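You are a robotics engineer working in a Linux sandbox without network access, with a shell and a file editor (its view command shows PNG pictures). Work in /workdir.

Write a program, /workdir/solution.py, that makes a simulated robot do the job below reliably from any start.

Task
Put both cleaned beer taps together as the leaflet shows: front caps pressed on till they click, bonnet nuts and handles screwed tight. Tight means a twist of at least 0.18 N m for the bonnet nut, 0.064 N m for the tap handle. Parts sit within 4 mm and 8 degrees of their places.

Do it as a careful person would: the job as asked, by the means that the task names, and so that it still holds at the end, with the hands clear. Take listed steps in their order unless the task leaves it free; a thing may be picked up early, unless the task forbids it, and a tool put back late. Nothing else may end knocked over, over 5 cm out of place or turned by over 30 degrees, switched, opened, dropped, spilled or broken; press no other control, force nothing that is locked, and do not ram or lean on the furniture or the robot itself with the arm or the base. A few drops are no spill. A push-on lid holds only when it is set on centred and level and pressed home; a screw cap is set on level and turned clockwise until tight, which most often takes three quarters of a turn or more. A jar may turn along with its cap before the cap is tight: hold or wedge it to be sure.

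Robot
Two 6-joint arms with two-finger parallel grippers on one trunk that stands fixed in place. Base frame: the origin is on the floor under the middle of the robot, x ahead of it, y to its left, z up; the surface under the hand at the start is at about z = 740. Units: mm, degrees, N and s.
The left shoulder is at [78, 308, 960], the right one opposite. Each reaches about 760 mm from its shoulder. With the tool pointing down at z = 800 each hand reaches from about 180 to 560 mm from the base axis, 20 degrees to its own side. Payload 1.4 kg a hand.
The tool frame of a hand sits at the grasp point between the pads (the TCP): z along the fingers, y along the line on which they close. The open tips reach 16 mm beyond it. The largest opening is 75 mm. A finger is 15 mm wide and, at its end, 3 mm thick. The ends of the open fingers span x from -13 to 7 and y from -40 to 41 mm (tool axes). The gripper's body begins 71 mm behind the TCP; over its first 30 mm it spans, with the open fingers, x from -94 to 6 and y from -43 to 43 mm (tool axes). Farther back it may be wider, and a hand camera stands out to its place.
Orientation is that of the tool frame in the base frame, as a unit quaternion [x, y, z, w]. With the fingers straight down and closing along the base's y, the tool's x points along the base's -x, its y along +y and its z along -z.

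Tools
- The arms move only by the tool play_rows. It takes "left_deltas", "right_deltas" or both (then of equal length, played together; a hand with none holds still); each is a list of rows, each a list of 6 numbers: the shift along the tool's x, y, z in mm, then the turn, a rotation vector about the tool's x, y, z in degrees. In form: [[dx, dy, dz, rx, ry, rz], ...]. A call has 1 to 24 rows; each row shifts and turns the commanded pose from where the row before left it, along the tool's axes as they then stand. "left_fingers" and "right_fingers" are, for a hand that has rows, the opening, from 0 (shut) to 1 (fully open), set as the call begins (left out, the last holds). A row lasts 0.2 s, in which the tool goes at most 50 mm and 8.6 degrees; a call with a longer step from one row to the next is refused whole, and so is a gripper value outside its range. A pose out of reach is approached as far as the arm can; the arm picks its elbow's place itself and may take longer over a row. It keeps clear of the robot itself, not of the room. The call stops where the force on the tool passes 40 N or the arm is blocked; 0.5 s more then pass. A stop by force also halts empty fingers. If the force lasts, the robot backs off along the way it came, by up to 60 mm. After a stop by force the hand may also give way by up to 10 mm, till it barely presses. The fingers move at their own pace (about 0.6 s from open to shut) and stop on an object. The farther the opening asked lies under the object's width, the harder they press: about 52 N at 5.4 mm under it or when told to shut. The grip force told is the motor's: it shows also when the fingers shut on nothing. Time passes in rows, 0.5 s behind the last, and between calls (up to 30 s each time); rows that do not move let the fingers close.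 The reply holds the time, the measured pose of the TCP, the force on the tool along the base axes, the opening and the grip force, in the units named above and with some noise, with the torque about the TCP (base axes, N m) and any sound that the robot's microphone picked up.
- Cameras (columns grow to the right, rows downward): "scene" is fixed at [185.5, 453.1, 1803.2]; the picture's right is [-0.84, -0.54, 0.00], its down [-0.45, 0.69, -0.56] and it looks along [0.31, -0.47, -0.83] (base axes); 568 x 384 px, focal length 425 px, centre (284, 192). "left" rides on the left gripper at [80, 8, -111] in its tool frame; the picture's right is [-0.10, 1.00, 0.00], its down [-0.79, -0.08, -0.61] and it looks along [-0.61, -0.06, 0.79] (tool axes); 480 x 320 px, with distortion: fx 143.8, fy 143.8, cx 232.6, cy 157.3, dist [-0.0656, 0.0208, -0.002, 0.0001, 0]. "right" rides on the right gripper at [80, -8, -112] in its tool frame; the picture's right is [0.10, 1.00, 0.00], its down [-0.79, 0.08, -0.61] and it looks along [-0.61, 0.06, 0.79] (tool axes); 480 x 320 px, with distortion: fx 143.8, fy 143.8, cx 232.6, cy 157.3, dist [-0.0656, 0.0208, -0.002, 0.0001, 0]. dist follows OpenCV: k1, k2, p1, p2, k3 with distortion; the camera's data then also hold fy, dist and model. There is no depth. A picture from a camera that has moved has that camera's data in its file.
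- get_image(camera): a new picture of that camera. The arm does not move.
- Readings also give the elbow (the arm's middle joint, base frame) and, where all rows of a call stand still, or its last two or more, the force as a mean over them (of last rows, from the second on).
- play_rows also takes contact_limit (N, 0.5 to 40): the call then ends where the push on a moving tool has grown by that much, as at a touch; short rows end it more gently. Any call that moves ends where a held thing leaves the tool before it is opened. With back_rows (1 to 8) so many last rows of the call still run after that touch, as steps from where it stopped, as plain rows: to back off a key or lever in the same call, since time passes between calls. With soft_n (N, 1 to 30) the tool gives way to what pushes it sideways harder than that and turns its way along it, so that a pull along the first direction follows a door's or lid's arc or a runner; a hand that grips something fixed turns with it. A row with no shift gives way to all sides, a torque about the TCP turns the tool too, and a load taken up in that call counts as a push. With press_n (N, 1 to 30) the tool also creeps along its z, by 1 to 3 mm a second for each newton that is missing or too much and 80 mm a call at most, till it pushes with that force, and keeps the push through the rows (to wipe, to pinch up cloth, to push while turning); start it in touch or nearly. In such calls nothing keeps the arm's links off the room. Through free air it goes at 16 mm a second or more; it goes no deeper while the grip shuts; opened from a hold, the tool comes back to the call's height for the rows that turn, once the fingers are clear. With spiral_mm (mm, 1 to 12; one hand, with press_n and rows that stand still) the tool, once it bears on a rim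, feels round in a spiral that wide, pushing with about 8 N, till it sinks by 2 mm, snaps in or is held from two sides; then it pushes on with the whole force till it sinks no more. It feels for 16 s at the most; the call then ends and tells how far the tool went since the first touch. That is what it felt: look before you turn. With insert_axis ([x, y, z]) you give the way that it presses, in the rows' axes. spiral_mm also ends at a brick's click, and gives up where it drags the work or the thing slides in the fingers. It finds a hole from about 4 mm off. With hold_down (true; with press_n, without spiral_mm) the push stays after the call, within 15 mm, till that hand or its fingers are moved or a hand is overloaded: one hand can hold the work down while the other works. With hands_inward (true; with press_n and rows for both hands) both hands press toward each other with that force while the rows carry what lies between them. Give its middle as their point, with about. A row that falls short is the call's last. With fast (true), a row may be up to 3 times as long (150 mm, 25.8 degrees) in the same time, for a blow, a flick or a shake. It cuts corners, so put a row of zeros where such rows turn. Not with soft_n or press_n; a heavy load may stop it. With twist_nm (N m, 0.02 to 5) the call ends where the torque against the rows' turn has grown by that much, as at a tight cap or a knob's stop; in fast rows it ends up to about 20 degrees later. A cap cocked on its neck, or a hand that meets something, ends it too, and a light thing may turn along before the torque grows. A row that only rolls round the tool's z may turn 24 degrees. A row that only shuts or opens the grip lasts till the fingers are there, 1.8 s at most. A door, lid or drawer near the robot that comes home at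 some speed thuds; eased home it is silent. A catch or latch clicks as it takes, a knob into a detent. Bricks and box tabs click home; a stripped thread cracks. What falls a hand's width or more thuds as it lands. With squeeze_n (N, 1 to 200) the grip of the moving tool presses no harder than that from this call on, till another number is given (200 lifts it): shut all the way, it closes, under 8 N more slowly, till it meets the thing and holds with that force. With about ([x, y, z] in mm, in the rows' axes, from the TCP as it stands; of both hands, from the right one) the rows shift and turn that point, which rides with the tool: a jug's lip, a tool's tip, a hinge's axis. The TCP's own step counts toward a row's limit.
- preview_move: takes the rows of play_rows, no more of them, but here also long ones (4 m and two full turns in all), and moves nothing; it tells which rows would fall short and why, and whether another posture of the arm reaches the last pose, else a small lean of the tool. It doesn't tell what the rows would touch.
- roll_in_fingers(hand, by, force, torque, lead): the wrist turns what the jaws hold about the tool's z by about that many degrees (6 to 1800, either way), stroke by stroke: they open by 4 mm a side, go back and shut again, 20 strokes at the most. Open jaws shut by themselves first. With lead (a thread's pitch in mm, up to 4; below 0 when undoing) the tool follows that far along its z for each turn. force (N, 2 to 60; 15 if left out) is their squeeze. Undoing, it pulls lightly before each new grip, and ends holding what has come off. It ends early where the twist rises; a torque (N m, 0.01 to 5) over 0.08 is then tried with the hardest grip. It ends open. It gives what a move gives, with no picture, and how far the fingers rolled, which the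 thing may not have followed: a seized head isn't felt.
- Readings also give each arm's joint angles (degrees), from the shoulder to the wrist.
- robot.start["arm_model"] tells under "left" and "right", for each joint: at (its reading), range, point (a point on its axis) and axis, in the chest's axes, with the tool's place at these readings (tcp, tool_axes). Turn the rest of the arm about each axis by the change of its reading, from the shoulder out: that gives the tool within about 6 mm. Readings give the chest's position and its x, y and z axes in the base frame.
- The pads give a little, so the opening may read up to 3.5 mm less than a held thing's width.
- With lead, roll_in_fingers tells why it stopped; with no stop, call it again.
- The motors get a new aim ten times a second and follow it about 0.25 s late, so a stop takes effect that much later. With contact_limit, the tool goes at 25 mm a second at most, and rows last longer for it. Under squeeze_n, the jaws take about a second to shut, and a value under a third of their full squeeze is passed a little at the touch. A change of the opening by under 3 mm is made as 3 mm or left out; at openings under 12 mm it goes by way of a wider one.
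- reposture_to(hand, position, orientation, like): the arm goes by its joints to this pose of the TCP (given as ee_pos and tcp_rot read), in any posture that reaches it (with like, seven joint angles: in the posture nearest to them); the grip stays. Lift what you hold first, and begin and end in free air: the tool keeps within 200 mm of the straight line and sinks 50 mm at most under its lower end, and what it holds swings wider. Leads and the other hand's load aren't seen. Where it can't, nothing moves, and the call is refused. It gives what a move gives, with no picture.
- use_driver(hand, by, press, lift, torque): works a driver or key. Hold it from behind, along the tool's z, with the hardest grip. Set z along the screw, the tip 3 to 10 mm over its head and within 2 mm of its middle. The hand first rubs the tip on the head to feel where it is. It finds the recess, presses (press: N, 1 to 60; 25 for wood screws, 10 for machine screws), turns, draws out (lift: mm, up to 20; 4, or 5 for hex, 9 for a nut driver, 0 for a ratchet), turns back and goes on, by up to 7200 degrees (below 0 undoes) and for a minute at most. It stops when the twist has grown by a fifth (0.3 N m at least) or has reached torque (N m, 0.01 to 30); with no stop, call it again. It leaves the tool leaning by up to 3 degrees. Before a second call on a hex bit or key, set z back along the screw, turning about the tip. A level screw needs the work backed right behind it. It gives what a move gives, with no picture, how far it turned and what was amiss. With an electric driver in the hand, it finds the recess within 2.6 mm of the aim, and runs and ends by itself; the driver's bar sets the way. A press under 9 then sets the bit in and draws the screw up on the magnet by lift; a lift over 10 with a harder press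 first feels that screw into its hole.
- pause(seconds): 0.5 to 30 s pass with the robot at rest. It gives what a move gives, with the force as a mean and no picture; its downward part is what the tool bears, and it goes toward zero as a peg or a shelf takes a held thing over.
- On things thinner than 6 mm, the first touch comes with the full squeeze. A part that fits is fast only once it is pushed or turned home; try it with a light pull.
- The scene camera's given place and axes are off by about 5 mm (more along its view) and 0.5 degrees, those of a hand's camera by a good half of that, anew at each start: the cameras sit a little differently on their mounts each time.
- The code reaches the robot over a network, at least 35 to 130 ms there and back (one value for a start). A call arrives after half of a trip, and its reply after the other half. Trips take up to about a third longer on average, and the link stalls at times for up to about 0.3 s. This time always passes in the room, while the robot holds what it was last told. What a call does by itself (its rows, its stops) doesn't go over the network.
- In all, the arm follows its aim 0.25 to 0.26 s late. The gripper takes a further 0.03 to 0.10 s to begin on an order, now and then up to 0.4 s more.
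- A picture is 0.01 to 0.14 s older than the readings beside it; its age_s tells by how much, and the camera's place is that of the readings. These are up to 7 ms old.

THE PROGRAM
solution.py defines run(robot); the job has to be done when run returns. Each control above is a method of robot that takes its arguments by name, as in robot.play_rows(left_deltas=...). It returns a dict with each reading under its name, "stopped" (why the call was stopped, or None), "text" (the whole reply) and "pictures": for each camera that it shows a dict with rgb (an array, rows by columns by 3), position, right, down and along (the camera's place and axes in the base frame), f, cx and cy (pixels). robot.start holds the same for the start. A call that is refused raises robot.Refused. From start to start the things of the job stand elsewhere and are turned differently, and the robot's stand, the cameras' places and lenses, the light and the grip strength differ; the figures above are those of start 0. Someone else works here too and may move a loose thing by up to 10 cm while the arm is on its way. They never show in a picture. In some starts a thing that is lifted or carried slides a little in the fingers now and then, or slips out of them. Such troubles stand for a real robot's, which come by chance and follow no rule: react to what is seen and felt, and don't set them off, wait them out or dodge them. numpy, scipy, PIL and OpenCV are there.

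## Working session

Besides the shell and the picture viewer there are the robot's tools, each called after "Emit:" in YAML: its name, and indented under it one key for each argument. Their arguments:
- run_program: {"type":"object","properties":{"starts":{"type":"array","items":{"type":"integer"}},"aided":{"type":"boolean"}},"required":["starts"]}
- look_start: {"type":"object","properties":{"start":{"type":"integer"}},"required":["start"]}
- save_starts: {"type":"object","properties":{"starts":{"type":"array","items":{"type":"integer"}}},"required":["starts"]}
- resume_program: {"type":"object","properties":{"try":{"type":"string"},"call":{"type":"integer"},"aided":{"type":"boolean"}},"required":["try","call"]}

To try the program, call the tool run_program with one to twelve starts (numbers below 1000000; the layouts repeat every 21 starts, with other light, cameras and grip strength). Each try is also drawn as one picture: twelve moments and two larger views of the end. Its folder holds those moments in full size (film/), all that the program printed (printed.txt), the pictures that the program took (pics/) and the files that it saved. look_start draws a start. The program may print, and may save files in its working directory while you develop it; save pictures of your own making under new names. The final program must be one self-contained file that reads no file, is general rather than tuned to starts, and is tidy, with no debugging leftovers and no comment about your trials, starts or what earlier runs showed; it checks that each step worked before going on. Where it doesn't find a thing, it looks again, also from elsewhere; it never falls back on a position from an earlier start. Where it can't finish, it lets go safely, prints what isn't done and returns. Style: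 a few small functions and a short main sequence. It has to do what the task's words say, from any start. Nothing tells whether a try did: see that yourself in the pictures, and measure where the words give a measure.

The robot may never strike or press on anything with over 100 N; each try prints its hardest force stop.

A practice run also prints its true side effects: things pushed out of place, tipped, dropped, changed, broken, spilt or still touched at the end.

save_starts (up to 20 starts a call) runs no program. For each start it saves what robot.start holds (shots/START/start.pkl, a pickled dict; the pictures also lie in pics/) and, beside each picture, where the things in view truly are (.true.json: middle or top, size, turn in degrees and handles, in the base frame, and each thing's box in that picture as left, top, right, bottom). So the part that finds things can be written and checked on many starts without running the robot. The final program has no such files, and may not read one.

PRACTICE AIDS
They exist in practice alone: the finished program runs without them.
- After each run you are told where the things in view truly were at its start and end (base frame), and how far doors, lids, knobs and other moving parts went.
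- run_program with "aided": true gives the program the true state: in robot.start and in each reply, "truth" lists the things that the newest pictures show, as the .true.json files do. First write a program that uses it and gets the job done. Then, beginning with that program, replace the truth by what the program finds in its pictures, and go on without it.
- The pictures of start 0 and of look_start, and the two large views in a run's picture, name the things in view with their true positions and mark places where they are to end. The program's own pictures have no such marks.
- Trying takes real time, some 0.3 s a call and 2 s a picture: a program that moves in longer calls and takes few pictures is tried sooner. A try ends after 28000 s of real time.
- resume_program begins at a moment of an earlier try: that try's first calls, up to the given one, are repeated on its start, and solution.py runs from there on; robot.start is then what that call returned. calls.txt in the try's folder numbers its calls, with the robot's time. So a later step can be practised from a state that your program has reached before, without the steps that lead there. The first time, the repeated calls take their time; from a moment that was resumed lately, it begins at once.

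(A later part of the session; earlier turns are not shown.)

```bash
cd /workdir && cat src/job.py
```

```text
# ---------------------------------------------------------------- the job

SEARCH = [(0, 0), (-1.5, 0), (1.5, 0), (0, 1), (0, -1), (-3, 0), (3, 0)]
FINGER_TIP = vec(-3.5, 0, 16)
THREADS = {NUT: (133, 4.4), HANDLE: (184, 5)}  # height at which it is turned, and how far it goes down


def grasp(arm, width, squeeze=200):
    arm.fingers(0, squeeze)
    if arm.width < 3 or abs(arm.width - width) > 4:
        raise Trouble("the fingers missed the part")


def let_go(arm):
    arm.rest()
    arm.fingers(arm.width + PLAY + 1)
    if arm.held:
        arm.held.pose = arm.pose @ arm.held.in_hand
        arm.held.in_hand = arm.held = None
    arm.note_exit(-arm.pose[:3, 2], 40)
    arm.withdraw()


def pick(bench, part, plan):
    """Comes down on the part in stages, finding it anew at each, and takes it."""
    arm, grip, kind, pictures = plan.arm, plan.grip, part.kind, []
    part.sure, part.misses = False, part.misses + 1
    if arm is None:
        raise Trouble(f"no way to take the {kind.name}")
    part.pose = plan.pose
    arm.withdraw()
    arm.fingers(grip.hold.width + grip.hold.play)
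    bench.travel(arm, shifted(part.pose @ grip.tool, grip.away) @ BACK)
    arm.note_exit(unit(grip.away - arm.pose[:3, 2] * 30), 0)
    stages = [(distance, (2, 2, 4)) for distance in np.arange(norm(grip.away) - 5, 20, -35)]
    for distance, tolerance in stages + [(4, (1.5, 1.5, 3)), (0, (1.2, 1.2, .8))]:
        pictures.append(bench.look(arm, part))
        found = track(pictures, kind, plan.pose, np.eye(3) * 1.5, 1.5)
        last = track(pictures[-1:], kind, found.pose, np.eye(3) * .5, .5)
        if last.seen > 25 and last.support < (.25 if kind is PISTON else .41) - .05 * part.misses or abs(found.step[2]) > 3 + part.misses:
            raise Trouble(f"the {kind.name} is not where it was")
        part.pose = found.pose
        goal = shifted(part.pose @ grip.tool, unit(grip.away) * distance)
        if distance:
            arm.line(goal, 14)
        arm.settle(goal, tolerance, lean=2 if distance else 1.2)
    grasp(arm, grip.hold.width)
    bench.look(arm, part)
    off = step_to(inv(grip.tool), inv(arm.pose) @ part.pose)
    part.in_hand = part.gripped = nudged(inv(grip.tool), off * (1, 0, 1, 0, 1, 0))  # the pads put the rest right
    part.misses, arm.held = 0, part
    arm.note_exit(unit(grip.away + Z * 6), norm(grip.away))
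    arm.withdraw()


def placing_held(bench, arm, target):
    return placing(bench, arm, arm.held, inv(arm.held.in_hand), arm.width - 3, target)


def put_down(bench, arm, spots):
    """Lays the held part on the best of the spots."""
    part, spot = arm.held, min(spots, key=lambda spot: spot[0] + placing_held(bench, arm, spot[1])[0])[1]
    cost, pose = placing_held(bench, arm, spot)
    if cost == np.inf:
        raise Trouble(f"no place for the {part.kind.name}")
    bench.travel(arm, RAISE @ pose @ inv(part.in_hand))
    arm.note_exit(Z, 0)
    for height in (6, -1.5):
        bench.watch(arm)
        arm.line(frame(Z * height) @ pose @ inv(part.in_hand), 6)
    let_go(arm)
    part.pose = spot.pose


def lay_aside(bench, arm, side):
    put_down(bench, arm, free_spots(bench, arm.held, side))


def take_stock(bench):
    """Looks the bench over, more than once if parts are missing."""
    for _ in range(3):
        bench.survey()
        for part in [part for part in bench.parts if part.support < .42]:
            bench.inspect(part)
        if len(bench.parts) == len(STOCK):
            return


def make_room(bench):
    """Moves the parts that the built taps would hem in."""
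    for arm in bench.arms.values():
        if arm.held:
            lay_aside(bench, arm, arm.side)
    if bench.stale:
        take_stock(bench)
    for part in cramped(bench):
        bench.inspect(part)
        if not part.sure:
            raise Trouble(f"the {part.kind.name} is not where it seemed to be")
        plan = best_plan(bench, part, part.pose, free_spots(bench, part, LEFT))
        pick(bench, part, plan)
        lay_aside(bench, plan.arm, LEFT)


def fetch(bench, seat):
    """Gets a part for the seat into a hand, by way of the table if it lies badly; gives the arm."""
    for _ in range(5):
        arm = next((arm for arm in bench.arms.values() if arm.held), None)
        if arm is None:
            part = bench.choose(seat.kind, seat.side)
            plan = plan_fetch(bench, part, seat)
            pick(bench, part, plan)
            if plan.target is not seat:
                lay_aside(bench, plan.arm, seat.side)
                continue
            arm = plan.arm
        if arm.held.kind is seat.kind and not arm.held.misses and placing_held(bench, arm, seat)[0] < np.inf:
            return arm
        lay_aside(bench, arm, seat.side)
    raise Trouble(f"no good grip on the {seat.kind.name}")


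def aim(bench, arm, goal, tip):
    """Steers the held part by sight until its tip is where it is in the goal pose."""
    part, tolerance = arm.held, .7 + .7 * abs(goal[:3, 2])
    for _ in range(3):
        bench.watch(arm)
        error = abs(step_to(goal @ frame(tip), part.pose @ frame(tip)))
        if (error < np.r_[tolerance * 1.3, 2.5, 2.5, 2.5]).all():
            return
        if error[:3].max() > 3.5:
            arm.line(goal @ inv(part.in_hand), 4)
        arm.settle(goal @ inv(part.in_hand), tolerance, apply(part.in_hand, tip), 2)


def search(bench, arm, seat):
    """The mouth's pose and the two offsets for each try; a lever's flat foot may have been turned any way."""
    mouth = placing_held(bench, arm, seat)[1]
    if seat.kind is not LEVER:
        return [(mouth, *offset) for offset in SEARCH]
    mouths = mouth @ [spin(Z * angle) for angle in sorted([0, *range(-90, 91, 15)], key=abs)]
    cost = awkward(bench, arm, mouths @ seat.offer(inv(arm.held.in_hand), seat.depth), arm.width, arm.held)
    return [(mouth, 0, 0) for mouth in mouths[cost < 30]]


def insert(bench, arm, seat):
    """Feels the held part into its mouth and brings it to its depth; tells whether it went."""
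    part, tip, entry, rows = arm.held, -Z * seat.face, min(seat.depth + 4, 13), np.arange(1, 46)

    def hand(*key):
        return mouth @ seat.offer(inv(part.in_hand), *key)

    def reached(depth):
        end = local(mouth, apply(arm.pose @ part.in_hand, tip))
        return -end[2] > depth and norm(end[:2]) < 4.5

    for n, (mouth, aside, across) in enumerate(search(bench, arm, seat)):
        leaning = seat.aside + aside, across, seat.lean
        bench.travel(arm, hand(-seat.lift, *leaning))
        bench.watch(arm)
        arm.rest()
        arm.note_exit(mouth[:3, 2], 0)
        arm.line(hand(-6, *leaning), 8)
        aim(bench, arm, hand(-3.5, *leaning) @ part.in_hand, tip)
        keys = [(-3.5, *leaning), (0, *leaning), (7, aside, across, seat.lean), (entry, 0, 0, 0)]
        keys = between(keys, np.interp(rows, (0, 5, 31, 45), range(4)))
        keys[:, 2] += seat.sway * (-1) ** n * np.interp(rows, (3, 27, 39), (.4, 1, 0)) * np.sin(rows * np.pi / 6)
        arm.follow([hand(*key) for key in keys])
        if reached(3) and seat.depth > 10:
            arm.line(hand(seat.depth + 4 * (seat.kind is not PISTON)), 4)
        if reached(max(seat.depth - 4, 4.2 - n / 4)):
            return True
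    return False


def press_cap(arm):
    """Presses harder and harder until the cap clicks and stays on; the soft wrist passes on a hard push only along the hand."""
    q, tip, along = arm.q, arm.held.in_hand[:3, 3], arm.pose[:3, 2]
    arm.snapped, force = False, np.zeros(3)
    for push in range(3, 32, 4):
        last, force = force, 11 * X + push * along
        arm.play([q + arm.bearing(q, f, tip) for f in between([last, force], (.3, .7, 1, 1, 1))])
        if arm.snapped:
            arm.play([q + arm.bearing(q, f, tip) for f in np.linspace(force, 0, 6)])
            arm.rest()
            arm.fingers(CAP.width + 4)
            if arm.snapped:
                return
            grasp(arm, CAP.width)
    raise Trouble("the front cap does not click")


def check(bench, arm, part, pose):
    """Makes sure by a picture, and by more from elsewhere if in doubt, that the part sits in this pose."""
    part.pose, part.fitted, pictures = pose, False, []
    for view in [None] + NEAR_VIEWS:
        if view is None or bench.glance(arm, part.place, 130 + part.kind.half, *view):
            pictures.append(bench.look(arm, part))
            match = Match(pictures, part.kind.shape, pose, np.diag(np.r_[.5 + 3.5 * abs(pose[:3, 2] * Z), 1, 1, .01]))
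            if match.support > .25 and abs(match.step[2]) < 2.8:
                part.fitted = True
                return
    if match.support > .25:
        part.pose, part.sure = match.pose, match.step[2] > 0
    elif part in bench.parts:
        bench.forget(part)
    raise Trouble(f"the {part.kind.name} does not sit at its place")


def put_on(bench, seat):
    arm = fetch(bench, seat)
    part = seat.part = arm.held
    part.misses += 1  # so that a failure is followed by a new grip
    if not insert(bench, arm, seat):
        raise Trouble(f"the {part.kind.name} does not go on")
    if seat.kind is CAP:
        press_cap(arm)
    let_go(arm)
    if seat.kind is not PISTON:
        check(bench, arm, part, seat.pose())


def push_home(bench, seat):
    """Pushes the piston to its stop with the shut fingers."""
    def finger(x):
        return tool((x, seat.side * TAP_Y, BORE_Z - 10), 0, 40) @ frame(-FINGER_TIP)

    arm = min(bench.arms.values(), key=lambda arm: awkward(bench, arm, np.array([finger(-85), finger(-42)]), 0, seat.part).sum())
    bench.travel(arm, finger(-88))
    bench.look(arm)
    arm.fingers(0)
    arm.note_exit(-X, 0)
    arm.settle(finger(-75), (3, 1, 2))
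    for x in (-50, -22):
        bench.look(arm)
        arm.line(finger(x), 4)
    end = apply(arm.pose, FINGER_TIP)[0]
    arm.withdraw()
    if abs(end + 39) > 3.5:
        raise Trouble("the piston is not at its stop")
    seat.part.pose, seat.part.fitted = seat.pose(27), True


def screw(bench, seat):
    """Turns the part stroke by stroke until the twist stays well above that of free turning."""
    part, (height, drop) = seat.part, THREADS[seat.kind]
    arm, poses = plan_strokes(bench, part, vec(*seat.mouth[:2, 3], height))
    arm.fingers(part.kind.width + WIDE)
    bench.travel(arm, poses[0] @ BACK)
    bench.look(arm)
    arm.note_exit(-arm.pose[:3, 2], 0)
    arm.line(poses[0], 12)
    bench.look(arm)
    pieces, twists, high = np.split(poses[1:], len(poses) // 3), [], 0
    for n in range(100):
        if n % len(pieces) == 0:
            if n:
                arm.fingers(part.kind.width + WIDE)
                arm.follow(poses[::-1])
            arm.settle(poses[0], 2, lean=3)
            arm.rest()
            grasp(arm, part.kind.width, 28)
        arm.follow(pieces[n % len(pieces)], relax=False)
        twists.append(arm.reply[arm.name + "_wrist_torque"][2])
        free = np.median(twists[n % len(pieces):-1:len(pieces)] or [.2])
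        high = (high + 1) * (twists[-1] > min(free + .2, .4))
        if high == 2:
            let_go(arm)
            return check(bench, arm, part, seat.pose(drop))
    raise Trouble(f"the {part.kind.name} does not get tight")


def clear_hand(bench, arm):
    if arm.held:
        lay_aside(bench, arm, arm.side)
    bench.route(arm, arm.aside)


def recover(bench):
    """Gets the hands out of tight places after a trouble, and gives up a part that has slipped out."""
    for arm in bench.arms.values():
        arm.rest()
        if arm.held:
            arm.fingers(0)
        if arm.held and arm.width < 3:
            bench.forget(arm.held)
            arm.held, bench.stale = None, True
        if arm.exit and not arm.held:
            arm.fingers(arm.width + PLAY)
        arm.withdraw()


def attempt(bench, action, *target):
    """Tries a step several times; tells whether it worked."""
    for _ in range(7):
        try:
            action(bench, *target)
            return True
        except Trouble as trouble:
            print("Trouble:", trouble)
            with contextlib.suppress(Trouble):
                recover(bench)
    return False


def leaflet():
    """The steps in their order: the left tap, the right tap, the badges."""
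    tap = [(PISTON, push_home), (CAP,), (LEVER,), (WASHER,), (NUT, screw), (COLLAR,), (HANDLE, screw)]
    parts = [(Seat(kind, side), after) for side in (LEFT, RIGHT) for kind, *after in tap] + [(Seat(BEER, LEFT), []), (Seat(WATER, RIGHT), [])]
    return [(action, seat) for seat, after in parts for action in (put_on, *after)]


def run(robot):
    bench, steps = Bench(robot), leaflet()
    attempt(bench, make_room)
    while steps and attempt(bench, *steps[0]):
        steps.pop(0)
    if steps:
        print("Not done:", ", ".join(dict.fromkeys(seat.name for _, seat in steps)))
    for arm in sorted(bench.arms.values(), key=lambda arm: not arm.held):
        attempt(bench, clear_hand, arm)
```

```bash
cd /workdir && cat src/find.py src/bench.py
```

```text
# ---------------------------------------------------------------- finding the station and the loose parts

TABLE_Z = 740
CELL = 2


def grid(x, y):
    return np.stack(np.meshgrid(np.arange(*x, CELL), np.arange(*y, CELL), 0., indexing="ij"), -1)[:, :, 0]


GRID = grid((-256, 280), (-580, 580))


def ground(points):
    """Height of the table, the tray or the plate under each point."""
    x, y = points[..., 0], abs(points[..., 1])
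    return TRAY_TOP * ((abs(x + 60) < 115) & (abs(y - TRAY_Y) < 100)) + 5.5 * ((abs(x - 41.2) < 50) & (y < 140))


def near_edge(point):
    return len(set(ground(point + 11 * np.array([X, Y, -X, -Y])))) > 1


def disc(radius):
    return cv2.getStructuringElement(cv2.MORPH_ELLIPSE, (radius // CELL * 2 + 1,) * 2)


def log_colours(picture, points):
    return np.log(picture.colours(picture.pixels(points)).clip(0) + 15)


def find_station(picture):
    """The station's pose in the robot's frame, from the gaps that its trays and plate leave in the green mat."""
    area, near = grid((50, 950), (-850, 750)) + Z * (TABLE_Z + 8), grid((-240, 140), (-480, 480))
    colours = log_colours(picture, area)
    green = (colours[..., 1] - np.maximum(colours[..., 0], colours[..., 2])).clip(0, .17)
    green = (green - cv2.blur(green, (45, 45))) * picture.inside(picture.pixels(area))
    best = (0, None)
    for yaw in range(-16, 17, 4):
        mat = np.float32(ground(near @ turn(Z * yaw)) == 0)
        _, score, _, (j, i) = cv2.minMaxLoc(cv2.matchTemplate(green, mat - cv2.blur(mat, (45, 45)), cv2.TM_CCORR))
        best = max(best, (score, frame(area[i, j] - near[0, 0] - Z * 8, turn(Z * yaw))), key=lambda b: b[0])
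    pose = Match([picture], STATION, best[1], np.diag([6, 6, 1, .3, .3, 1.5])).pose
    return frame((*pose[:2, 3], TABLE_Z), turn(Z * turn_of(pose[:3, :3])))


class Part:
    def __init__(self, kind, pose, support=1., evidence=0.):
        self.kind, self.pose, self.support, self.evidence = kind, pose, support, evidence
        self.in_hand, self.gripped, self.misses = None, None, 0
        self.fitted, self.sure = False, self.in_holder

    @property
    def place(self):
        return self.pose[:3, 3]

    @property
    def in_holder(self):
        return any(kind in self.kind.like and norm(pose[:3, 3] - self.place) < 6 for kind, pose in HOLDERS)

    def overlaps(self, other):
        return any(a.kind.shape.gaps(local(a.pose, [b.place]), 50)[0] < b.kind.balls[0, 3] / 2 for a, b in ((self, other), (other, self)))


class Map:
    """The bench from above. walls: the distance of each cell from large things that stand on the mat."""

    def __init__(self, pictures):
        heights = ground(GRID)
        floor, mat = GRID + Z * heights[..., None], heights == 0
        surfaces = [cv2.erode(np.uint8(heights == h), disc(2)) for h in np.unique(heights)]
        self.layers, bare = [], ~mat
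        for picture in pictures:
            sight = unit(floor - picture.eye)
            seen = picture.inside(picture.pixels(floor)) & (sight[..., 2] < -.33)
            seen[seen] = ~picture.screened(floor[seen] + sight[seen] * 1.5 + Z * 2)
            colours = log_colours(picture, floor)
            light, hue = sum(self.contrast(colours, np.float32(seen * surface)) for surface in surfaces)
            weight = seen * sum(surfaces) * -sight[..., 2] ** 3 * (picture.f / norm(floor - picture.eye)) ** 2
            self.layers.append((np.float32(sight / sight[..., 2:])[..., 1::-1], np.float32(weight), light, hue))
            green = colours @ vec(-.5, 1, -.5)
            bare |= seen & (green > .42 * np.percentile(np.r_[green[seen & mat], .3], 70))
        large = cv2.morphologyEx(np.uint8(~bare & (GRID[..., 0] > 55)), cv2.MORPH_OPEN, disc(30))
        self.walls = cv2.distanceTransform(1 - large, cv2.DIST_L2, 5).clip(0, 200) * CELL

    @staticmethod
    def contrast(colours, mask):
        """How much each cell of a surface differs in light and in hue from the surface around it."""
        trust = mask
        for size in ((51, 51), (41, 41), (25, 25)):
            change = colours - cv2.blur(colours * trust[..., None], size) / (cv2.blur(trust, size)[..., None] + 1e-6)
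            light = change @ np.full(3, 1 / 3, np.float32)
            hue = norm(change - light[..., None])
            trust = mask / (1 + ((np.maximum(light, -.7 * light) ** 2 + 9 * hue ** 2) / .15 ** 2) ** 2)
        return mask * np.array([light, hue])

    def solid(self, height, dark):
        """How surely something fills each cell at this height; dark weighs what is darker than the ground."""
        cells, sums = np.float32((GRID - GRID[0, 0])[..., 1::-1]), 0
        for slope, weight, light, hue in self.layers:
            odd = np.maximum((1 - dark) * light, -dark * light) ** 2 + (4 * hue) ** 2
            sums = sums + cv2.remap(np.dstack([weight * np.log(.05 + odd / (odd + .05)), weight]),
                                    (cells - height * slope) / CELL, None, cv2.INTER_LINEAR)
        return np.exp((sums[..., 0] - .03) / (sums[..., 1] + .01))

    def blobs(self, kind, rests, height, dark):
        """The poses in which a part would fill a blob, the likeliest first."""
        solid, scores = self.solid(height, dark), []
        for rest in rests:
            inner = np.zeros((2 * int(kind.half / CELL) + 17,) * 2, np.float32)
            for piece in kind.shape.solids:
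                cells = apply(rest, piece.corners)[:, 1::-1] / CELL + len(inner) // 2
                cv2.fillConvexPoly(inner, cv2.convexHull(np.int32(cells * 16)), 1, shift=4)
            outer = cv2.dilate(inner, disc(8)) - inner
            scores.append(cv2.filter2D(solid, -1, inner / inner.sum() - outer / outer.sum()))
        scores = np.float32(scores) * (self.walls > 8)
        best = scores.max(0)
        peaks = np.argwhere((best == cv2.dilate(best, disc(14))) & (best > .08))
        return [resting(kind, rests[scores[:, i, j].argmax()], GRID[i, j]) for i, j in sorted(peaks, key=lambda p: -best[tuple(p)])]


def rests(kind, step, on_edge=False):
    """The ways in which a part can lie, at headings a step apart; a ring may lean on an edge."""
    return [spin(Z * yaw) @ spin(-Y * tilt) @ spin(Z * roll)
            for tilt in kind.tilts + [35] * (on_edge and kind in RINGS) for roll in (0, 90)[:1 + (kind is PISTON)]
            for yaw in range(0, 1 if tilt % 180 == 0 else 180 if kind in RINGS and tilt == 90 else 360, step)]


def resting(kind, rest, place):
    return shifted(rest, vec(*place[:2], ground(place) - apply(rest, kind.corners)[:, 2].min()))


def locate(pictures, kind, pose, spread, **options):
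    """The part of this kind that rests near this pose."""
    upright = abs(pose[2, 2]) > .995
    freedom = (1, 1, .2, .3, .3, .001 if kind.round else 1) if upright else (1, 1, .7, 1.5, 1.5, 4 if kind.half < 20 else 2)
    match = Match(pictures, kind.shape, pose, np.diag(freedom) * spread, **options)
    along_edge = kind is LEVER and all(map(near_edge, apply(match.pose, [Z * 25, Z * -25])))  # a tray's edge looks like one
    sunk = min(STATION.gaps(match.pose[None, :3, 3], 20)[0], match.pose[2, 3]) + kind.shape.gaps(np.zeros((1, 3)), 0)[0] < -3
    support = match.support - .3 * along_edge - .4 * sunk
    return Part(kind, match.pose, support, (support - .22) * match.seen ** .5)


def track(pictures, kind, pose, shifts, turns, pivot=None):
    """The match of a part near this pose in pictures from one side, where only shifts across the line of sight show."""
    ray = unit(pose[:3, 3] - pictures[-1].eye)
    return Match(pictures, kind.shape, pose, block_diag((np.eye(3) - np.outer(ray, ray)) @ shifts, np.eye(3) * turns), pivot)


def identify(pictures, kind, pose):
    """The part that fits best where one like this seemed to be."""
    place = pose[:3, 3]
    if kind in RINGS + CUPS:
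        guesses = [(k, resting(k, rest, place)) for k in kind.like for rest in rests(k, 30 if k is CAP else 45, near_edge(place))]
    elif Part(kind, pose).in_holder:
        guesses = [(k, nudged(pose, vec(0, 0, 0, 0, 0, yaw))) for k in kind.like for yaw in ((0,) if kind.round else (-15, 0, 15))]
    elif kind in BADGES:
        guesses = [(k, pose @ nudged(np.eye(4), vec(0, 0, 0, angle, 0, 0), DISC)) for k in kind.like for angle in range(0, 360, 24)]
    else:
        guesses = [(kind, nudged(pose, vec(*pose[:3, 2] * along, 0, 0, yaw)) @ spin(Z * roll))
                   for along in (-14, 0, 14) for yaw in (0, 180) for roll in (0, 90)[:2 - kind.round]]
    pictures = [p for p in pictures if p.inside(p.pixels(place), 8) and not p.screened(place[None] + Z * 5)[0]]
    pictures = [p.toward(place, 15 + kind.half) for p in sorted(pictures, key=lambda p: norm(p.eye - place))[:4]]
    rough = [locate(pictures, *guess, 3 + kind.half / 20, most=240, limits=(16, 3)) for guess in guesses]
    fine = [locate(pictures, part.kind, part.pose, 1.5) for part in sorted(rough, key=lambda part: -part.evidence)[:3]]
    return max(fine, key=lambda part: part.evidence)


def find_parts(pictures, known):
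    """The walls on the bench, and the known parts with those that the pictures show."""
    parts = list(known)

    def missing(kind):
        return sum(k in kind.like for k in STOCK) > sum(part.kind in kind.like for part in parts)

    def add(candidates, least):
        for part in sorted(candidates, key=lambda part: -part.evidence):
            if part.support > least and missing(part.kind) and not any(map(part.overlaps, parts)):
                parts.append(part)
                for picture in pictures:
                    picture.screens.append((part.kind.shape, part.pose, 1))

    add([identify(pictures, kind, pose) for kind, pose in HOLDERS if missing(kind)], .3)
    bench_map = Map(pictures)
    for most, least in ((10, .42), (36, .3)):
        candidates = []
        for kind, height, dark, roll in ((COLLAR, 8, .1, 0), (CAP, 21, 0, 0), (HANDLE, 7, .7, 0), (PISTON, 7, .1, 0),
                                         (LEVER, 7, .1, 0), (BEER, 5, .3, 0), (BEER, 10, .1, 90), (BEER, 25, .3, 90)):
            if missing(kind):
                poses = bench_map.blobs(kind, rests(kind, 15) @ spin(Z * roll) if kind.half > 20 else [np.eye(4)], height, dark)
                poses = [pose for pose in poses if not any(map(Part(kind, pose).overlaps, parts))]
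                candidates += [identify(pictures, kind, pose) for pose in poses[:most]]
        add(candidates, least)
    return bench_map.walls, parts


# ---------------------------------------------------------------- what stands where, and ways past it

PLAY, WIDE = 11, 14  # by how much the jaws open wider than a part, to take it and to swing round it
VIEWS = np.array([(yaw, pitch) for yaw in range(-90, 91, 10) for pitch in range(-10, 71, 10)])
SURVEY = [(-170, 420, 260, 0, 10), (40, 420, 260, 0, 20), (-70, 300, 210, 0, 20), (60, 200, 260, 0, 20),
          (110, 110, 290, -45, 50), (-150, 110, 260, 0, 10)]  # x and y of the point, distance, yaw and pitch
NEAR_VIEWS = [(-35, 45, .27), (0, 20, 0), (35, 45, .27)]


class Bench:
    """The two arms and the parts that are known."""

    def __init__(self, robot):
        station = find_station(Picture(robot.start["pictures"]["scene"]))
        self.arms = {side: Arm(robot, side, station) for side in (LEFT, RIGHT)}
        self.parts = [Part(kind, pose) for kind, pose in HOLDERS]
        self.walls, self.surveys, self.stale = np.maximum(150 - GRID[..., 0], 0), 0, True
        for arm in self.arms.values():
            arm.reposture(arm.model.solve(arm.home))

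    def gaps(self, poses, balls, but=None, most=24):
        """The gap between each ball and anything else, for each pose of the balls' frame."""
        points = (balls[..., :3] @ poses[:, :3, :3].transpose(0, 2, 1) + poses[:, None, :3, 3]).reshape(-1, 3)
        reach = most + balls[..., 3].max(initial=0)
        i, j = np.int32((points - GRID[0, 0])[:, :2] / CELL).clip(0, np.subtract(self.walls.shape, 1)).T
        gaps = np.min([points[:, 2], STATION.gaps(points, reach), np.maximum(self.walls[i, j], points[:, 2] - 270)], 0)
        for part in self.parts:
            if part.in_hand is None and part is not but:
                gaps = np.minimum(gaps, part.kind.shape.gaps(local(part.pose, points), reach))
        return (gaps.reshape(-1, balls.shape[-2]) - balls[..., 3]).clip(None, most)

    def clearance(self, arm, poses):
        """How far the hand is from everything, also with empty jaws half shut."""
        widths = [arm.width] + [arm.width / 3] * (arm.width > 65 and not arm.held)
        return np.min([self.gaps(poses, arm.balls(poses, width, arm.held)).min(1) for width in widths], 0)

    def route(self, arm, goal):
        """Goes to the goal by the shortest way that keeps well clear."""
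        arm.withdraw()
        start = arm.pose

        def stops(pose, q):
            poses = np.array([shifted(pose, vec(-back, 0, up)) for back in (0, 50, 110) for up in (0, 40, 90, 160)][1:])
            poses = np.vstack([poses, [pose @ frame(-Z * 50)]])
            return [(pose, q)] + [(T, arm.model.solve(T)) for T in poses[arm.model.rough(poses)[1] > 2]]

        leaving, coming = stops(start, arm.q), stops(goal, arm.model.solve(goal))
        ends, best = self.clearance(arm, np.array([start, goal])), (-np.inf,)
        ways = [tuple(zip(leaving[0], a, b, coming[0])) for a in leaving for b in coming]
        for way, keys in sorted(ways, key=lambda way: norm(np.diff(np.array(way[0])[:, :3, 3], axis=0)).sum()):
            poses = np.array([arm.model.tool(q) for q in between(keys, pace(way, 18))])
            gaps, away = self.clearance(arm, poses), cdist(poses[:, :3, 3], [start[:3, 3], goal[:3, 3]])
            spare = (gaps - np.minimum((ends - 1.5 + away / 8).min(1), 20)).min()
            if spare > 0:
                return arm.run(between(keys, pace(way, 40)))
            if spare > best[0] and gaps.min() > min(*ends, 4) - 2:
                best = spare, way, keys
        if len(best) == 1:
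            raise Trouble("no clear way")
        arm.run(between(best[2], pace(best[1], 15)))

    def travel(self, arm, goal):
        """Takes one arm to the goal; the other stands aside first."""
        other = self.arms[-arm.side]
        if norm((other.pose - other.aside)[:3, 3]) > 60:
            self.route(other, other.aside)
        self.route(arm, goal)

    def look(self, arm, *at):
        """A picture in which all but the given parts count as screens."""
        if arm.held:
            arm.held.pose = arm.pose @ arm.held.in_hand
        picture = arm.picture([(part.kind.shape, part.pose, 1.5) for part in self.parts])
        picture.screens += [(STATION, np.eye(4), -1)] + [(part.kind.shape, part.pose, 0) for part in self.parts if part not in at]
        return picture

    def glance(self, arm, point, distance, yaw, pitch, slant=.14):
        """Turns the hand's camera on the point, from as near to this yaw and pitch as it can; tells whether it could."""
        poses = np.array([tool((0, 0, 0), *view) for view in VIEWS])
        poses[:, :3, 3] = point - poses[:, :3, :3] @ (arm.model.mount()[:3, 3] + distance * unit(vec(-slant, 0, 1)))
        margin = arm.model.rough(poses)[1]
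        heading = np.degrees(np.arctan2(*(point - apply(arm.model.base, arm.chain.points[0]))[1::-1]))
        cost = norm((VIEWS - (heading + yaw, pitch)) * (.6, 1)) + 60 / margin.clip(1)
        usable = (margin > 2) & (self.clearance(arm, poses) > 16)
        for pose in poses[usable][np.argsort(cost[usable])[:3]]:
            with contextlib.suppress(Trouble):
                self.travel(arm, pose)
                return True
        return False

    def survey(self):
        """Looks over the bench with both hands for the loose parts, from other places each time."""
        loose, pictures = [part for part in self.parts if not part.fitted], []
        for side, arm in self.arms.items():
            self.travel(arm, arm.home)
            arm.fingers(75)
            pictures.append(self.look(arm, *loose))
            for x, y, distance, yaw, pitch in SURVEY:
                dx, dy, swing = RANDOM.normal(size=3) * 20 * min(self.surveys, 2)
                if self.glance(arm, vec(x + dx, side * y + dy, 0), distance, side * yaw + swing, pitch):
                    pictures.append(self.look(arm, *loose))
        pictures = [picture for picture in pictures if picture.placed]
        if len(pictures) < 4:
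            raise Trouble("the station is not in sight")
        self.walls, self.parts = find_parts(pictures, [part for part in self.parts if part.fitted])
        self.surveys, self.stale = self.surveys + 1, False

    def forget(self, part):
        """Gives up a part that is not where it was; if it was clearly there, the bench has changed."""
        self.parts.remove(part)
        self.stale |= part.support > .4

    def inspect(self, part):
        """Makes sure of a lying part's kind and pose from near by."""
        arm = min(self.arms.values(), key=lambda arm: norm(part.place - apply(arm.model.base, arm.chain.points[0])))
        if arm.width < 70:
            arm.withdraw()
            arm.fingers(75)
        pictures = [self.look(arm, part) for view in NEAR_VIEWS if self.glance(arm, part.place, 120 + part.kind.half, *view)]
        if pictures:
            found = identify(pictures, part.kind, part.pose)
            if found.support < .36 or any(found.overlaps(other) for other in self.parts if other.sure and other is not part):
                return self.forget(part)
            part.kind, part.pose, part.support = found.kind, found.pose, found.support
        part.sure = True

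    def choose(self, kind, side):
        """A loose part of this kind, best one from this side."""
        for _ in range(8):
            likely = [part for part in self.parts if not part.fitted and part.kind in ((kind,) if part.sure else kind.like)]
            if self.stale or not likely:
                self.survey()
                continue
            part = min(likely, key=lambda part: (part.kind is not kind, 200 * part.misses - side * part.place[1]))
            if not part.sure:
                self.inspect(part)
            if part.sure and part.kind is kind:
                return part
        raise Trouble(f"no {kind.name} found")

    def watch(self, arm):
        """Finds how the held part sits in the fingers, also if it has slid."""
        part = arm.held
        picture, pose = self.look(arm, part), arm.pose @ part.gripped
        firm, slid = (track([picture], part.kind, pose, arm.pose[:3, :3] * (give, .5, give), .7, apply(arm.pose, PAD)) for give in (.7, 4))
        if slid.support > .4 and slid.score > firm.score + 7:
            firm, part.gripped = slid, inv(arm.pose) @ slid.pose
        part.pose = firm.pose if firm.support > .25 else pose
        part.in_hand = inv(arm.pose) @ part.pose
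        return firm
```

```bash
cd /workdir && cat src/plan.py src/move.py
```

```text
# ---------------------------------------------------------------- planning grips

SPINS = np.array([spin(Z * angle) for angle in range(0, 360, 10)])
LEANS = np.array([tool((0, 0, 0), 0, angle) for angle in range(-180, 180, 5)])
SIDES, SQUARE = SPINS[::18], SPINS[::9]
ENDS = spin(X * 90) @ SIDES
RIM = np.array([spin(X * angle) @ side for angle in range(-70, 71, 10) for side in SIDES])
ASKEW = np.array([spin(Z * angle) @ spin(X * tilt) for angle in range(0, 360, 5) for tilt in range(-21, 22, 7)])
SKEW = np.array([turned @ spin(X * tilt) for turned in SPINS for tilt in (-55, -35, 35, 55)])
SPOTS = np.array([(x, y, 0) for y in (0, 60, -60, 120, -120) for x in (-160, -205)], float)
RAISE, BACK = frame(Z * 30), frame(-Z * 30)

# A way to hold a part: how the jaws may lie on it, where along its z, how far apart, how much higher at the most,
# at what further cost, and by how much wider they open.
Hold = collections.namedtuple("Hold", "turns along width highest cost play", defaults=(5, 0, PLAY))
MAKESHIFT = 25  # the cost of a hold that only serves to get a part out of a corner
Grip = collections.namedtuple("Grip", "cost tool hold away")  # the tool's pose in the part's frame; the way in and out
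Plan = collections.namedtuple("Plan", "cost arm pose grip target")
HOLDS = {PISTON: [Hold(SQUARE, 10, 11, 8), Hold(SIDES, 25, 7, 7, 6), Hold(SQUARE, -15, 11, 8, 12), Hold(ENDS, 0, 68, 9, 20, 7)],
         LEVER: [Hold(SPINS, 22, 8, 7), Hold(SPINS, 8, 8, 7, 8), Hold(SPINS, -11, 16, 6, 16), Hold(SKEW, -11, 16, 6, MAKESHIFT)],
         HANDLE: [Hold(SPINS, along, width, 5, cost) for along, width, cost in ((-20, 20, 0), (-33, 18, 3), (0, 22, 3), (25, 25, 12))],
         **{badge: [Hold(RIM, DISC[2], badge.width, 9)] for badge in BADGES},
         CAP: [Hold(SPINS, 5, CAP.width, 9)],
         NUT: [Hold(SPINS, 2, NUT.width)],
         **{ring: [Hold(SPINS, 3, ring.width), Hold(ENDS, 0, 12, 13, 10), Hold(ASKEW, 3, ring.width, 6, MAKESHIFT, 6)] for ring in RINGS}}


def finger_tips(opening):
    return np.array([(x, y * opening / 2 + thick, 16, 0) for x in (7, -3.5) for y in (1, -1) for thick in (0, y * 3)])


class Seat:
    """Where a part goes on. Its leading end (face from its middle) comes from lift above the mouth,
    meets the rim leaning and a little aside, sways across it, and straightens as it goes depth in."""

    def __init__(self, kind, side):
        y = side * TAP_Y
        spigot, stem = frame((SPIGOT_X, y, BORE_Z)) @ AHEAD, frame((.5, y, 164))
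        self.mouth, self.face, self.lift, self.lean, self.aside, self.sway, self.depth = {
            PISTON: (spigot, 26, 22, 10, -3.7, 5, 24),
            CAP: (spigot, 10, 22, -4, -1, 0, 6),
            LEVER: (frame((0, y, 105)), 34, 36, 0, 0, 0, 9),
            WASHER: (stem, 6, 20, -8, -2.5, 0, 39),
            NUT: (stem, 11, 22, -8, -2.5, 0, 41.6),
            COLLAR: (stem, 6, 20, -8, -2.5, 0, 24),
            HANDLE: (stem, 47, 20, -8, -2.5, 0, 6),
            **dict.fromkeys(BADGES, (frame((SLOT_X, side * SLOT_Y, BAR_TOP)), 35.5, 22, 8, -2.2, 0, 16))}[kind]
        self.kind, self.side, self.part = kind, side, None
        self.name = f"{'left' if side == LEFT else 'right'} {kind.name}"

    def pose(self, deeper=0):
        return self.mouth @ frame(Z * (self.face - self.depth - deeper))

    def offer(self, grip, depth, aside=0, across=0, lean=0):
        """The tool's pose in the mouth's frame; aside is the way in which the hand slides off when it is blocked."""
        slide = unit(grip[:3, 2] * (1, 1, 0))
        axis = np.cross(Z, slide)
        return frame(slide * aside + axis * across - Z * depth, turn(axis * lean)) @ frame(Z * self.face) @ grip

    def ways(self, grip):
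        """For each way to turn the part about its axis: the mouth's pose, and poses that the tool has to pass."""
        mouths = self.mouth @ (SIDES if self.kind in KEYED else SPINS)
        keys = [self.offer(grip, depth, self.aside, 0, self.lean) for depth in (-self.lift, 0)] + [self.offer(grip, self.depth)]
        return mouths, mouths[:, None] @ keys


class Spot:
    """A pose in which a part can lie on the table; it may be let go short of that by a tilt about the jaws' line."""

    def __init__(self, kind, pose, tilt=0):
        self.kind, self.pose, self.tilt = kind, pose, tilt

    def ways(self, grip):
        poses = self.pose @ (SPINS if self.kind.round else SIDES) @ spin(grip[:3, 1] * self.tilt)
        tips = apply(grip, finger_tips(self.kind.width + PLAY)[:, :3])
        poses[:, 2, 3] = -np.minimum((poses[:, 2, :3] @ self.kind.corners.T).min(1), (poses[:, 2, :3] @ tips.T).min(1) - 2)
        poses = poses[poses[:, 2, 3] < self.pose[2, 3] + 10]
        return poses, np.stack([RAISE @ poses @ grip, poses @ grip], 1)


def awkward(bench, arm, poses, opening, part):
    """How awkward each tool pose is for the arm; endless where it is out of reach or touches something but the part."""
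    q, margin = arm.model.rough(poses)
    balls, room = arm.balls(poses[margin > 1], opening), np.zeros(margin.shape)
    room[margin > 1] = (bench.gaps(poses[margin > 1], balls, part, 16) / (1 + .06 * norm(balls[..., :3] - PAD))).min(1)
    pitch, roll = np.degrees(np.arccos(-poses[..., 2, 2].clip(-1, 1))), np.degrees(np.arcsin(poses[..., 2, 1].clip(-1, 1)))
    cost = (15 / margin.clip(1) + 1.5 / room.clip(.01) + ((pitch - 45) / 20) ** 2 + (roll / 20) ** 2
            + ((q[..., 4] - 90) / 60) ** 2 + (q[..., 5] / 90) ** 2)
    return np.where(room > .05, cost, np.inf)


def grips(bench, arm, part, pose, hold):
    """The ways to take the part in this pose with this hold, the best first; after a miss, others get their turn."""
    poses, opening = pose @ frame(Z * hold.along) @ hold.turns[:, None] @ LEANS @ frame(-PAD), hold.width + hold.play
    poses = poses[poses[..., 2, 2] < -.3]
    poses, least = poses[arm.model.rough(poses)[1] > 1], (hold.play - 5) / (4 + part.misses)
    rise = sum(bench.gaps(shifted(poses, Z * up), finger_tips(opening), part, 2).min(1) < least for up in range(hold.highest + 1))
    poses, rise = shifted(poses, Z * rise[:, None])[rise <= hold.highest], rise[rise <= hold.highest]
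    cost = awkward(bench, arm, poses, opening, part) * .6 + rise / 3 + hold.cost + RANDOM.uniform(0, 3 * part.misses, len(poses))
    poses, cost, ways, found = poses[cost < 100], cost[cost < 100], [], {}
    exits = [(Z, 30, 0), (-poses[:, :3, 2], 30, 3), (unit(Z + Y * arm.side), 135, 9)]
    for away, length, further in exits[:1] if part.in_holder or part.place[2] > 90 else exits:
        way = [shifted(poses, away * distance) for distance in range(length, 0, -35)]
        costs = cost + awkward(bench, arm, np.array(way + [way[0] @ BACK]), opening, part).mean(0) * .4 + further
        ways += [Grip(c, inv(pose) @ T, hold, (out - T)[:3, 3]) for c, T, out in zip(costs, poses, way[0]) if c < 100]
    for grip in sorted(ways, key=lambda grip: grip.cost):
        look = grip.tool[:3, :3] if part.kind in KEYED and part.in_holder else grip.tool[2, :3]
        found.setdefault(tuple(look.round(1).flat), grip)
    return list(found.values())[:60]


def placing(bench, arm, part, grip, width, target):
    """The cost of the best way to bring the part to a seat or spot with this grip, and the target's pose for it."""
    poses, keys = target.ways(grip)
    cost = awkward(bench, arm, keys, width + 8, part).mean(1)
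    return (cost.min(), poses[cost.argmin()]) if len(cost) else (np.inf, None)


def best_plan(bench, part, pose, targets):
    """The best plan to bring the part from this pose to one of the targets, each given with a further cost."""
    best = Plan(np.inf, None, None, None, None)
    alike = [pose, pose @ spin(X * 180)][:1 + (part.kind in RINGS)]
    holds = [hold for hold in HOLDS[part.kind] if hold.cost < MAKESHIFT or isinstance(targets[0][1], Spot)]
    for hold, arm, pose in itertools.product(holds, bench.arms.values(), alike):
        for grip, (further, target) in itertools.product(grips(bench, arm, part, pose, hold) if hold.cost < best.cost else [], targets):
            if grip.cost + further + 1 < best.cost:
                cost = grip.cost + further + placing(bench, arm, part, grip.tool, hold.width, target)[0]
                best = min(best, Plan(cost, arm, pose, grip, target), key=lambda plan: plan.cost)
    return best


def free_spots(bench, part, side):
    """Spots on the free table, each with the cost of going on from there to the part's seat on this side."""
    kind, seat, spots = part.kind, Seat(part.kind, side), []
    room = cdist(SPOTS, [other.place for other in bench.parts if other is not part] + [Z * 999]).min(1).clip(0, 110)
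    for place, rest in itertools.product(SPOTS[np.argsort(-room, kind="stable")[[0, 2]]], rests(kind, 45)):
        pose = resting(kind, rest, place)
        far = 60 + 10 * rest[0, 2] + 30 * max(-rest[2, 2], 0)
        cost = 6 + min(best_plan(bench, Part(kind, pose), pose, [(0, seat)]).cost, far) + 4 * (abs(rest[2, 2]) < .2)
        spots += [(cost + abs(tilt) / 4, Spot(kind, pose, tilt)) for tilt in (0, -22, 22)]
    return sorted(spots, key=lambda spot: spot[0])


def plan_fetch(bench, part, seat):
    """The plan to take the part straight to its seat, or else to a spot from which that is easier."""
    direct = best_plan(bench, part, part.pose, [(0, seat)])
    if direct.cost < 22:
        return direct
    return min(direct, best_plan(bench, part, part.pose, free_spots(bench, part, seat.side)), key=lambda plan: plan.cost)


def cramped(bench):
    """The lying parts that are hard to take, or will be once the taps are built."""
    built = copy.copy(bench)
    built.parts = bench.parts + [Part(kind, Seat(kind, side).pose()) for kind in (CAP, NUT, HANDLE) for side in (LEFT, RIGHT)]

    def cost(bench, part):
        return min([grip.cost for arm in bench.arms.values() for grip in grips(bench, arm, part, part.pose, HOLDS[part.kind][0])] + [99])

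    return [part for part in bench.parts if part.kind in RINGS + CUPS and cost(built, part) > min(cost(bench, part) + 8, 16)]


def plan_strokes(bench, part, point):
    """The arm and the tool poses, 7.5 degrees apart, of the best stroke to turn the part clockwise."""
    best = (np.inf, None, None)
    for arm, pitch in itertools.product(bench.arms.values(), (35, 45, 55)):
        poses = np.array([tool(point, yaw, pitch) @ frame(-PAD) for yaw in np.arange(105, -106, -7.5)])
        cost = np.maximum(*(awkward(bench, arm, poses @ back, part.kind.width + WIDE, part) for back in (np.eye(4), BACK)))
        for count in (13, 10, 7):
            for i in range(len(poses) - count + 1):
                best = min(best, (cost[i:i + count].max() + 80 / count, arm, poses[i:i + count]), key=lambda plan: plan[0])
    if best[1] is None:
        raise Trouble("no room to turn it")
    return best[1:]


class Arm:
    """Moves one arm to true poses in the station's frame, in spite of the friction in its soft joints."""

    SAG = vec(0, .15, .35, -.15, 0, 0)
    KNEE = vec(.13, .1, .16, .2, .08, .14)
    GAIN = vec(.92, .95, .98, .86, .73, .89)
    SCATTER = vec(.07, .13, .17, .12, .07, .07)
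    STIFFNESS = np.radians(vec(80, 80, 80, 10, 10, 10))

    def __init__(self, robot, side, station):
        self.robot, self.side, self.name = robot, side, "left" if side == LEFT else "right"
        self.chain = Chain(robot.start, self.name)
        self.read(robot.start)
        self.command, self.calls, self.held, self.exit, self.snapped = None, 0, None, None, False
        self.home, self.aside = tool((-230, side * 400, 220), 0, 30), tool((-280, side * 510, 250), side * 30, 25)
        picture = Picture(robot.start["pictures"][self.name])
        self.model = Calibration(self.chain, station, inv(self.chain.pose(self.q)) @ picture.pose)
        self.model.learn(picture, gripper_edges(side), self.model.mount)

    def read(self, reply):
        told = frame(reply[self.name + "_ee_pos"], Rotation.from_quat(reply[self.name + "_tcp_rot"]).as_matrix())
        q = np.array(reply[self.name + "_joint angles"])[JOINTS]
        J = self.chain.jacobian(q)
        self.q = q + np.linalg.solve(J.T @ J + np.eye(6), J.T @ step_to(self.chain.pose(q), told))
        self.reply, self.width = reply, reply[self.name + "_gripper_width"]

    @property
    def pose(self):
        return self.model.tool(self.q)

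    def balls(self, poses, opening, load=None):
        """For each tool pose, balls that cover the hand, its load, and the motor that swings round at the wrist."""
        balls, roll = hand_balls(self.side, round(opening)), np.radians(self.model.rough(poses)[0][:, 5])
        if load:
            balls = np.vstack([balls, np.c_[apply(load.in_hand, load.kind.balls[:, :3]), load.kind.balls[:, 3]]])
        motor = vec(-44, 0, -166, 35) - 65 * np.c_[np.cos(roll), self.side * np.sin(roll)] @ np.eye(2, 4)
        return np.hstack([np.tile(balls, (len(poses), 1, 1)), motor[:, None]])

    def picture(self, screens):
        """A new picture, placed by the station's edges in it; the calibration learns from it."""
        picture, model = Picture(self.robot.get_image(camera=self.name)["pictures"][self.name]), self.model
        model.travel(self.q)
        picture.screens = screens + [(gripper(round(self.width)), self.pose, 2)]
        picture.placed = model.learn(picture, STATION, lambda x: model.tool(self.q, x) @ model.mount(x), searches=4)
        picture.pose = self.pose @ model.mount()
        picture.screens = [(gripper(round(self.width)), self.pose, 1)]
        return picture

    def friction(self, q):
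        """How far each joint's aim has to lead before the joint moves."""
        _, points, axes = self.chain.links(q)
        out = (points[2:4] - points[1]) @ np.cross(axes[1], Z)
        return vec(.42, np.clip(.51 + .00176 * out.sum(), .6, 1.8), .98, .98, .75, .78)

    def call(self, control, **arguments):
        try:
            self.read(getattr(self.robot, control)(**arguments))
        except self.robot.Refused as refusal:
            raise Trouble(refusal)
        snap, pop = map(self.reply["text"].rfind, ("snap", "pop"))
        self.snapped = self.snapped if snap == pop else snap > pop
        return self.reply["stopped"]

    def reposture(self, q):
        """Goes by the joints; after this the commanded pose is known exactly."""
        T = self.chain.pose(np.clip(q - self.SAG, *self.chain.limits))
        self.call("reposture_to", hand=self.name, position=T[:3, 3].tolist(), like=np.insert(q, 2, 0).tolist(),
                  orientation=Rotation.from_matrix(T[:3, :3]).as_quat().tolist())
        self.command, self.calls = T, 0

    def rest(self):
        """Takes all strain off the joints."""
        self.reposture(self.q)

    def rows(self, rows, **options):
        stopped = self.call("play_rows", **{self.name + "_deltas": rows}, **options)
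        self.calls += 1
        if stopped:
            self.rest()
            raise Trouble(stopped)

    def play(self, aims):
        rows = []
        for q in aims:
            step = step_to(self.command, self.chain.pose(np.clip(q - self.SAG, *self.chain.limits)))
            n = int(max(norm(step[:3]) / 48, norm(step[3:]) / 8.4)) + 1
            for _ in range(n):
                rows.append((step.reshape(2, 3) / n @ self.command[:3, :3]).ravel().tolist())
                self.command = nudged(self.command, step / n)
        for i in range(0, len(rows), 24):
            self.rows(rows[i:i + 24])

    def fingers(self, opening, squeeze=200):
        self.rows([[0] * 6], squeeze_n=squeeze, **{self.name + "_fingers": min(opening / 75, 1)})

    def run(self, path, relax=True):
        """One set of joint angles for each row; every joint's aim leads by its friction."""
        if relax and self.calls > 12:
            self.rest()
        lead, aims = np.zeros(6), []
        for a, b in zip([self.q, *path], path):
            lead = np.clip(lead + (b - a) / .15, -1, 1)
            aims.append(b + lead * self.friction(b))
        self.play(aims + [aims[-1]] + [path[-1]] * relax)

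    def follow(self, poses, relax=True, within=2):
        self.run([self.model.solve(T, within) for T in poses], relax)

    def line(self, goal, speed, within=2):
        start = self.pose
        self.follow([nudged(start, step_to(start, goal) * t) for t in pace([start, goal], speed)], within=within)

    def note_exit(self, direction, distance):
        """Notes how the hand is to leave the tight place it is in or goes into."""
        self.exit = direction, direction @ self.pose[:3, 3] + distance

    def withdraw(self):
        if self.exit:
            (direction, level), self.exit = self.exit, None
            self.line(shifted(self.pose, direction * max(level - direction @ self.pose[:3, 3], 0)), 12, within=99)

    def bearing(self, q, force, at):
        """How far each joint's aim has to lead for the tool's point `at` to press with this force."""
        return np.degrees(force @ self.chain.jacobian(q, at)[:3]) / 1000 / self.STIFFNESS

    def pulse(self, dq, extra=0):
        """A small step of some joints while the others stick."""
        beyond = self.KNEE * np.log(np.expm1(np.clip(abs(dq) / self.GAIN / self.KNEE, .01, 200)))
        aim = self.q + np.sign(dq) * (self.friction(self.q) + beyond + extra)
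        self.play([aim, aim, self.q + dq * .8])

    def best_step(self, error, tolerance, at):
        """Joint step with the least expected error; joints that would only add scatter stay still."""
        J = np.array([step_to(self.pose @ frame(at), self.model.tool(self.q + .1 * e) @ frame(at)) * 10 for e in np.eye(6)]).T
        A, b = J / tolerance[:, None], error / tolerance
        gain = (A ** 2).sum(0)
        best = (b @ b, np.zeros(6))
        for used in map(np.array, list(itertools.product((False, True), repeat=6))[1:]):
            dq, B = np.zeros(6), A[:, used]
            dq[used] = np.linalg.solve(B.T @ B + np.diag(.04 * gain[used]), B.T @ b)
            cost = ((b - A @ dq) ** 2).sum() + gain[used] @ (self.SCATTER ** 2 + .04 * dq ** 2)[used]
            best = min(best, (cost, dq), key=lambda c: c[0])
        return best[1]

    def settle(self, goal, tolerance, at=PAD, lean=1.2):
        """Pulses until the tool's point `at` is within the tolerance along each axis."""
        tolerance, extra = np.r_[np.broadcast_to(tolerance, 3), [lean] * 3], np.zeros((2, 6))
        for _ in range(8):
            error = step_to(self.pose @ frame(at), goal @ frame(at))
            dq = self.best_step(error, tolerance, at) * (abs(error) > tolerance).any()
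            if not dq.any():
                return
            before, way = self.q, (dq > 0).astype(int)
            self.pulse(dq, extra[way, range(6)])
            extra[way, range(6)] += np.clip(.6 * (dq - self.q + before) * np.sign(dq), -.3, .3)
            extra = extra.clip(-.9, .9)
```

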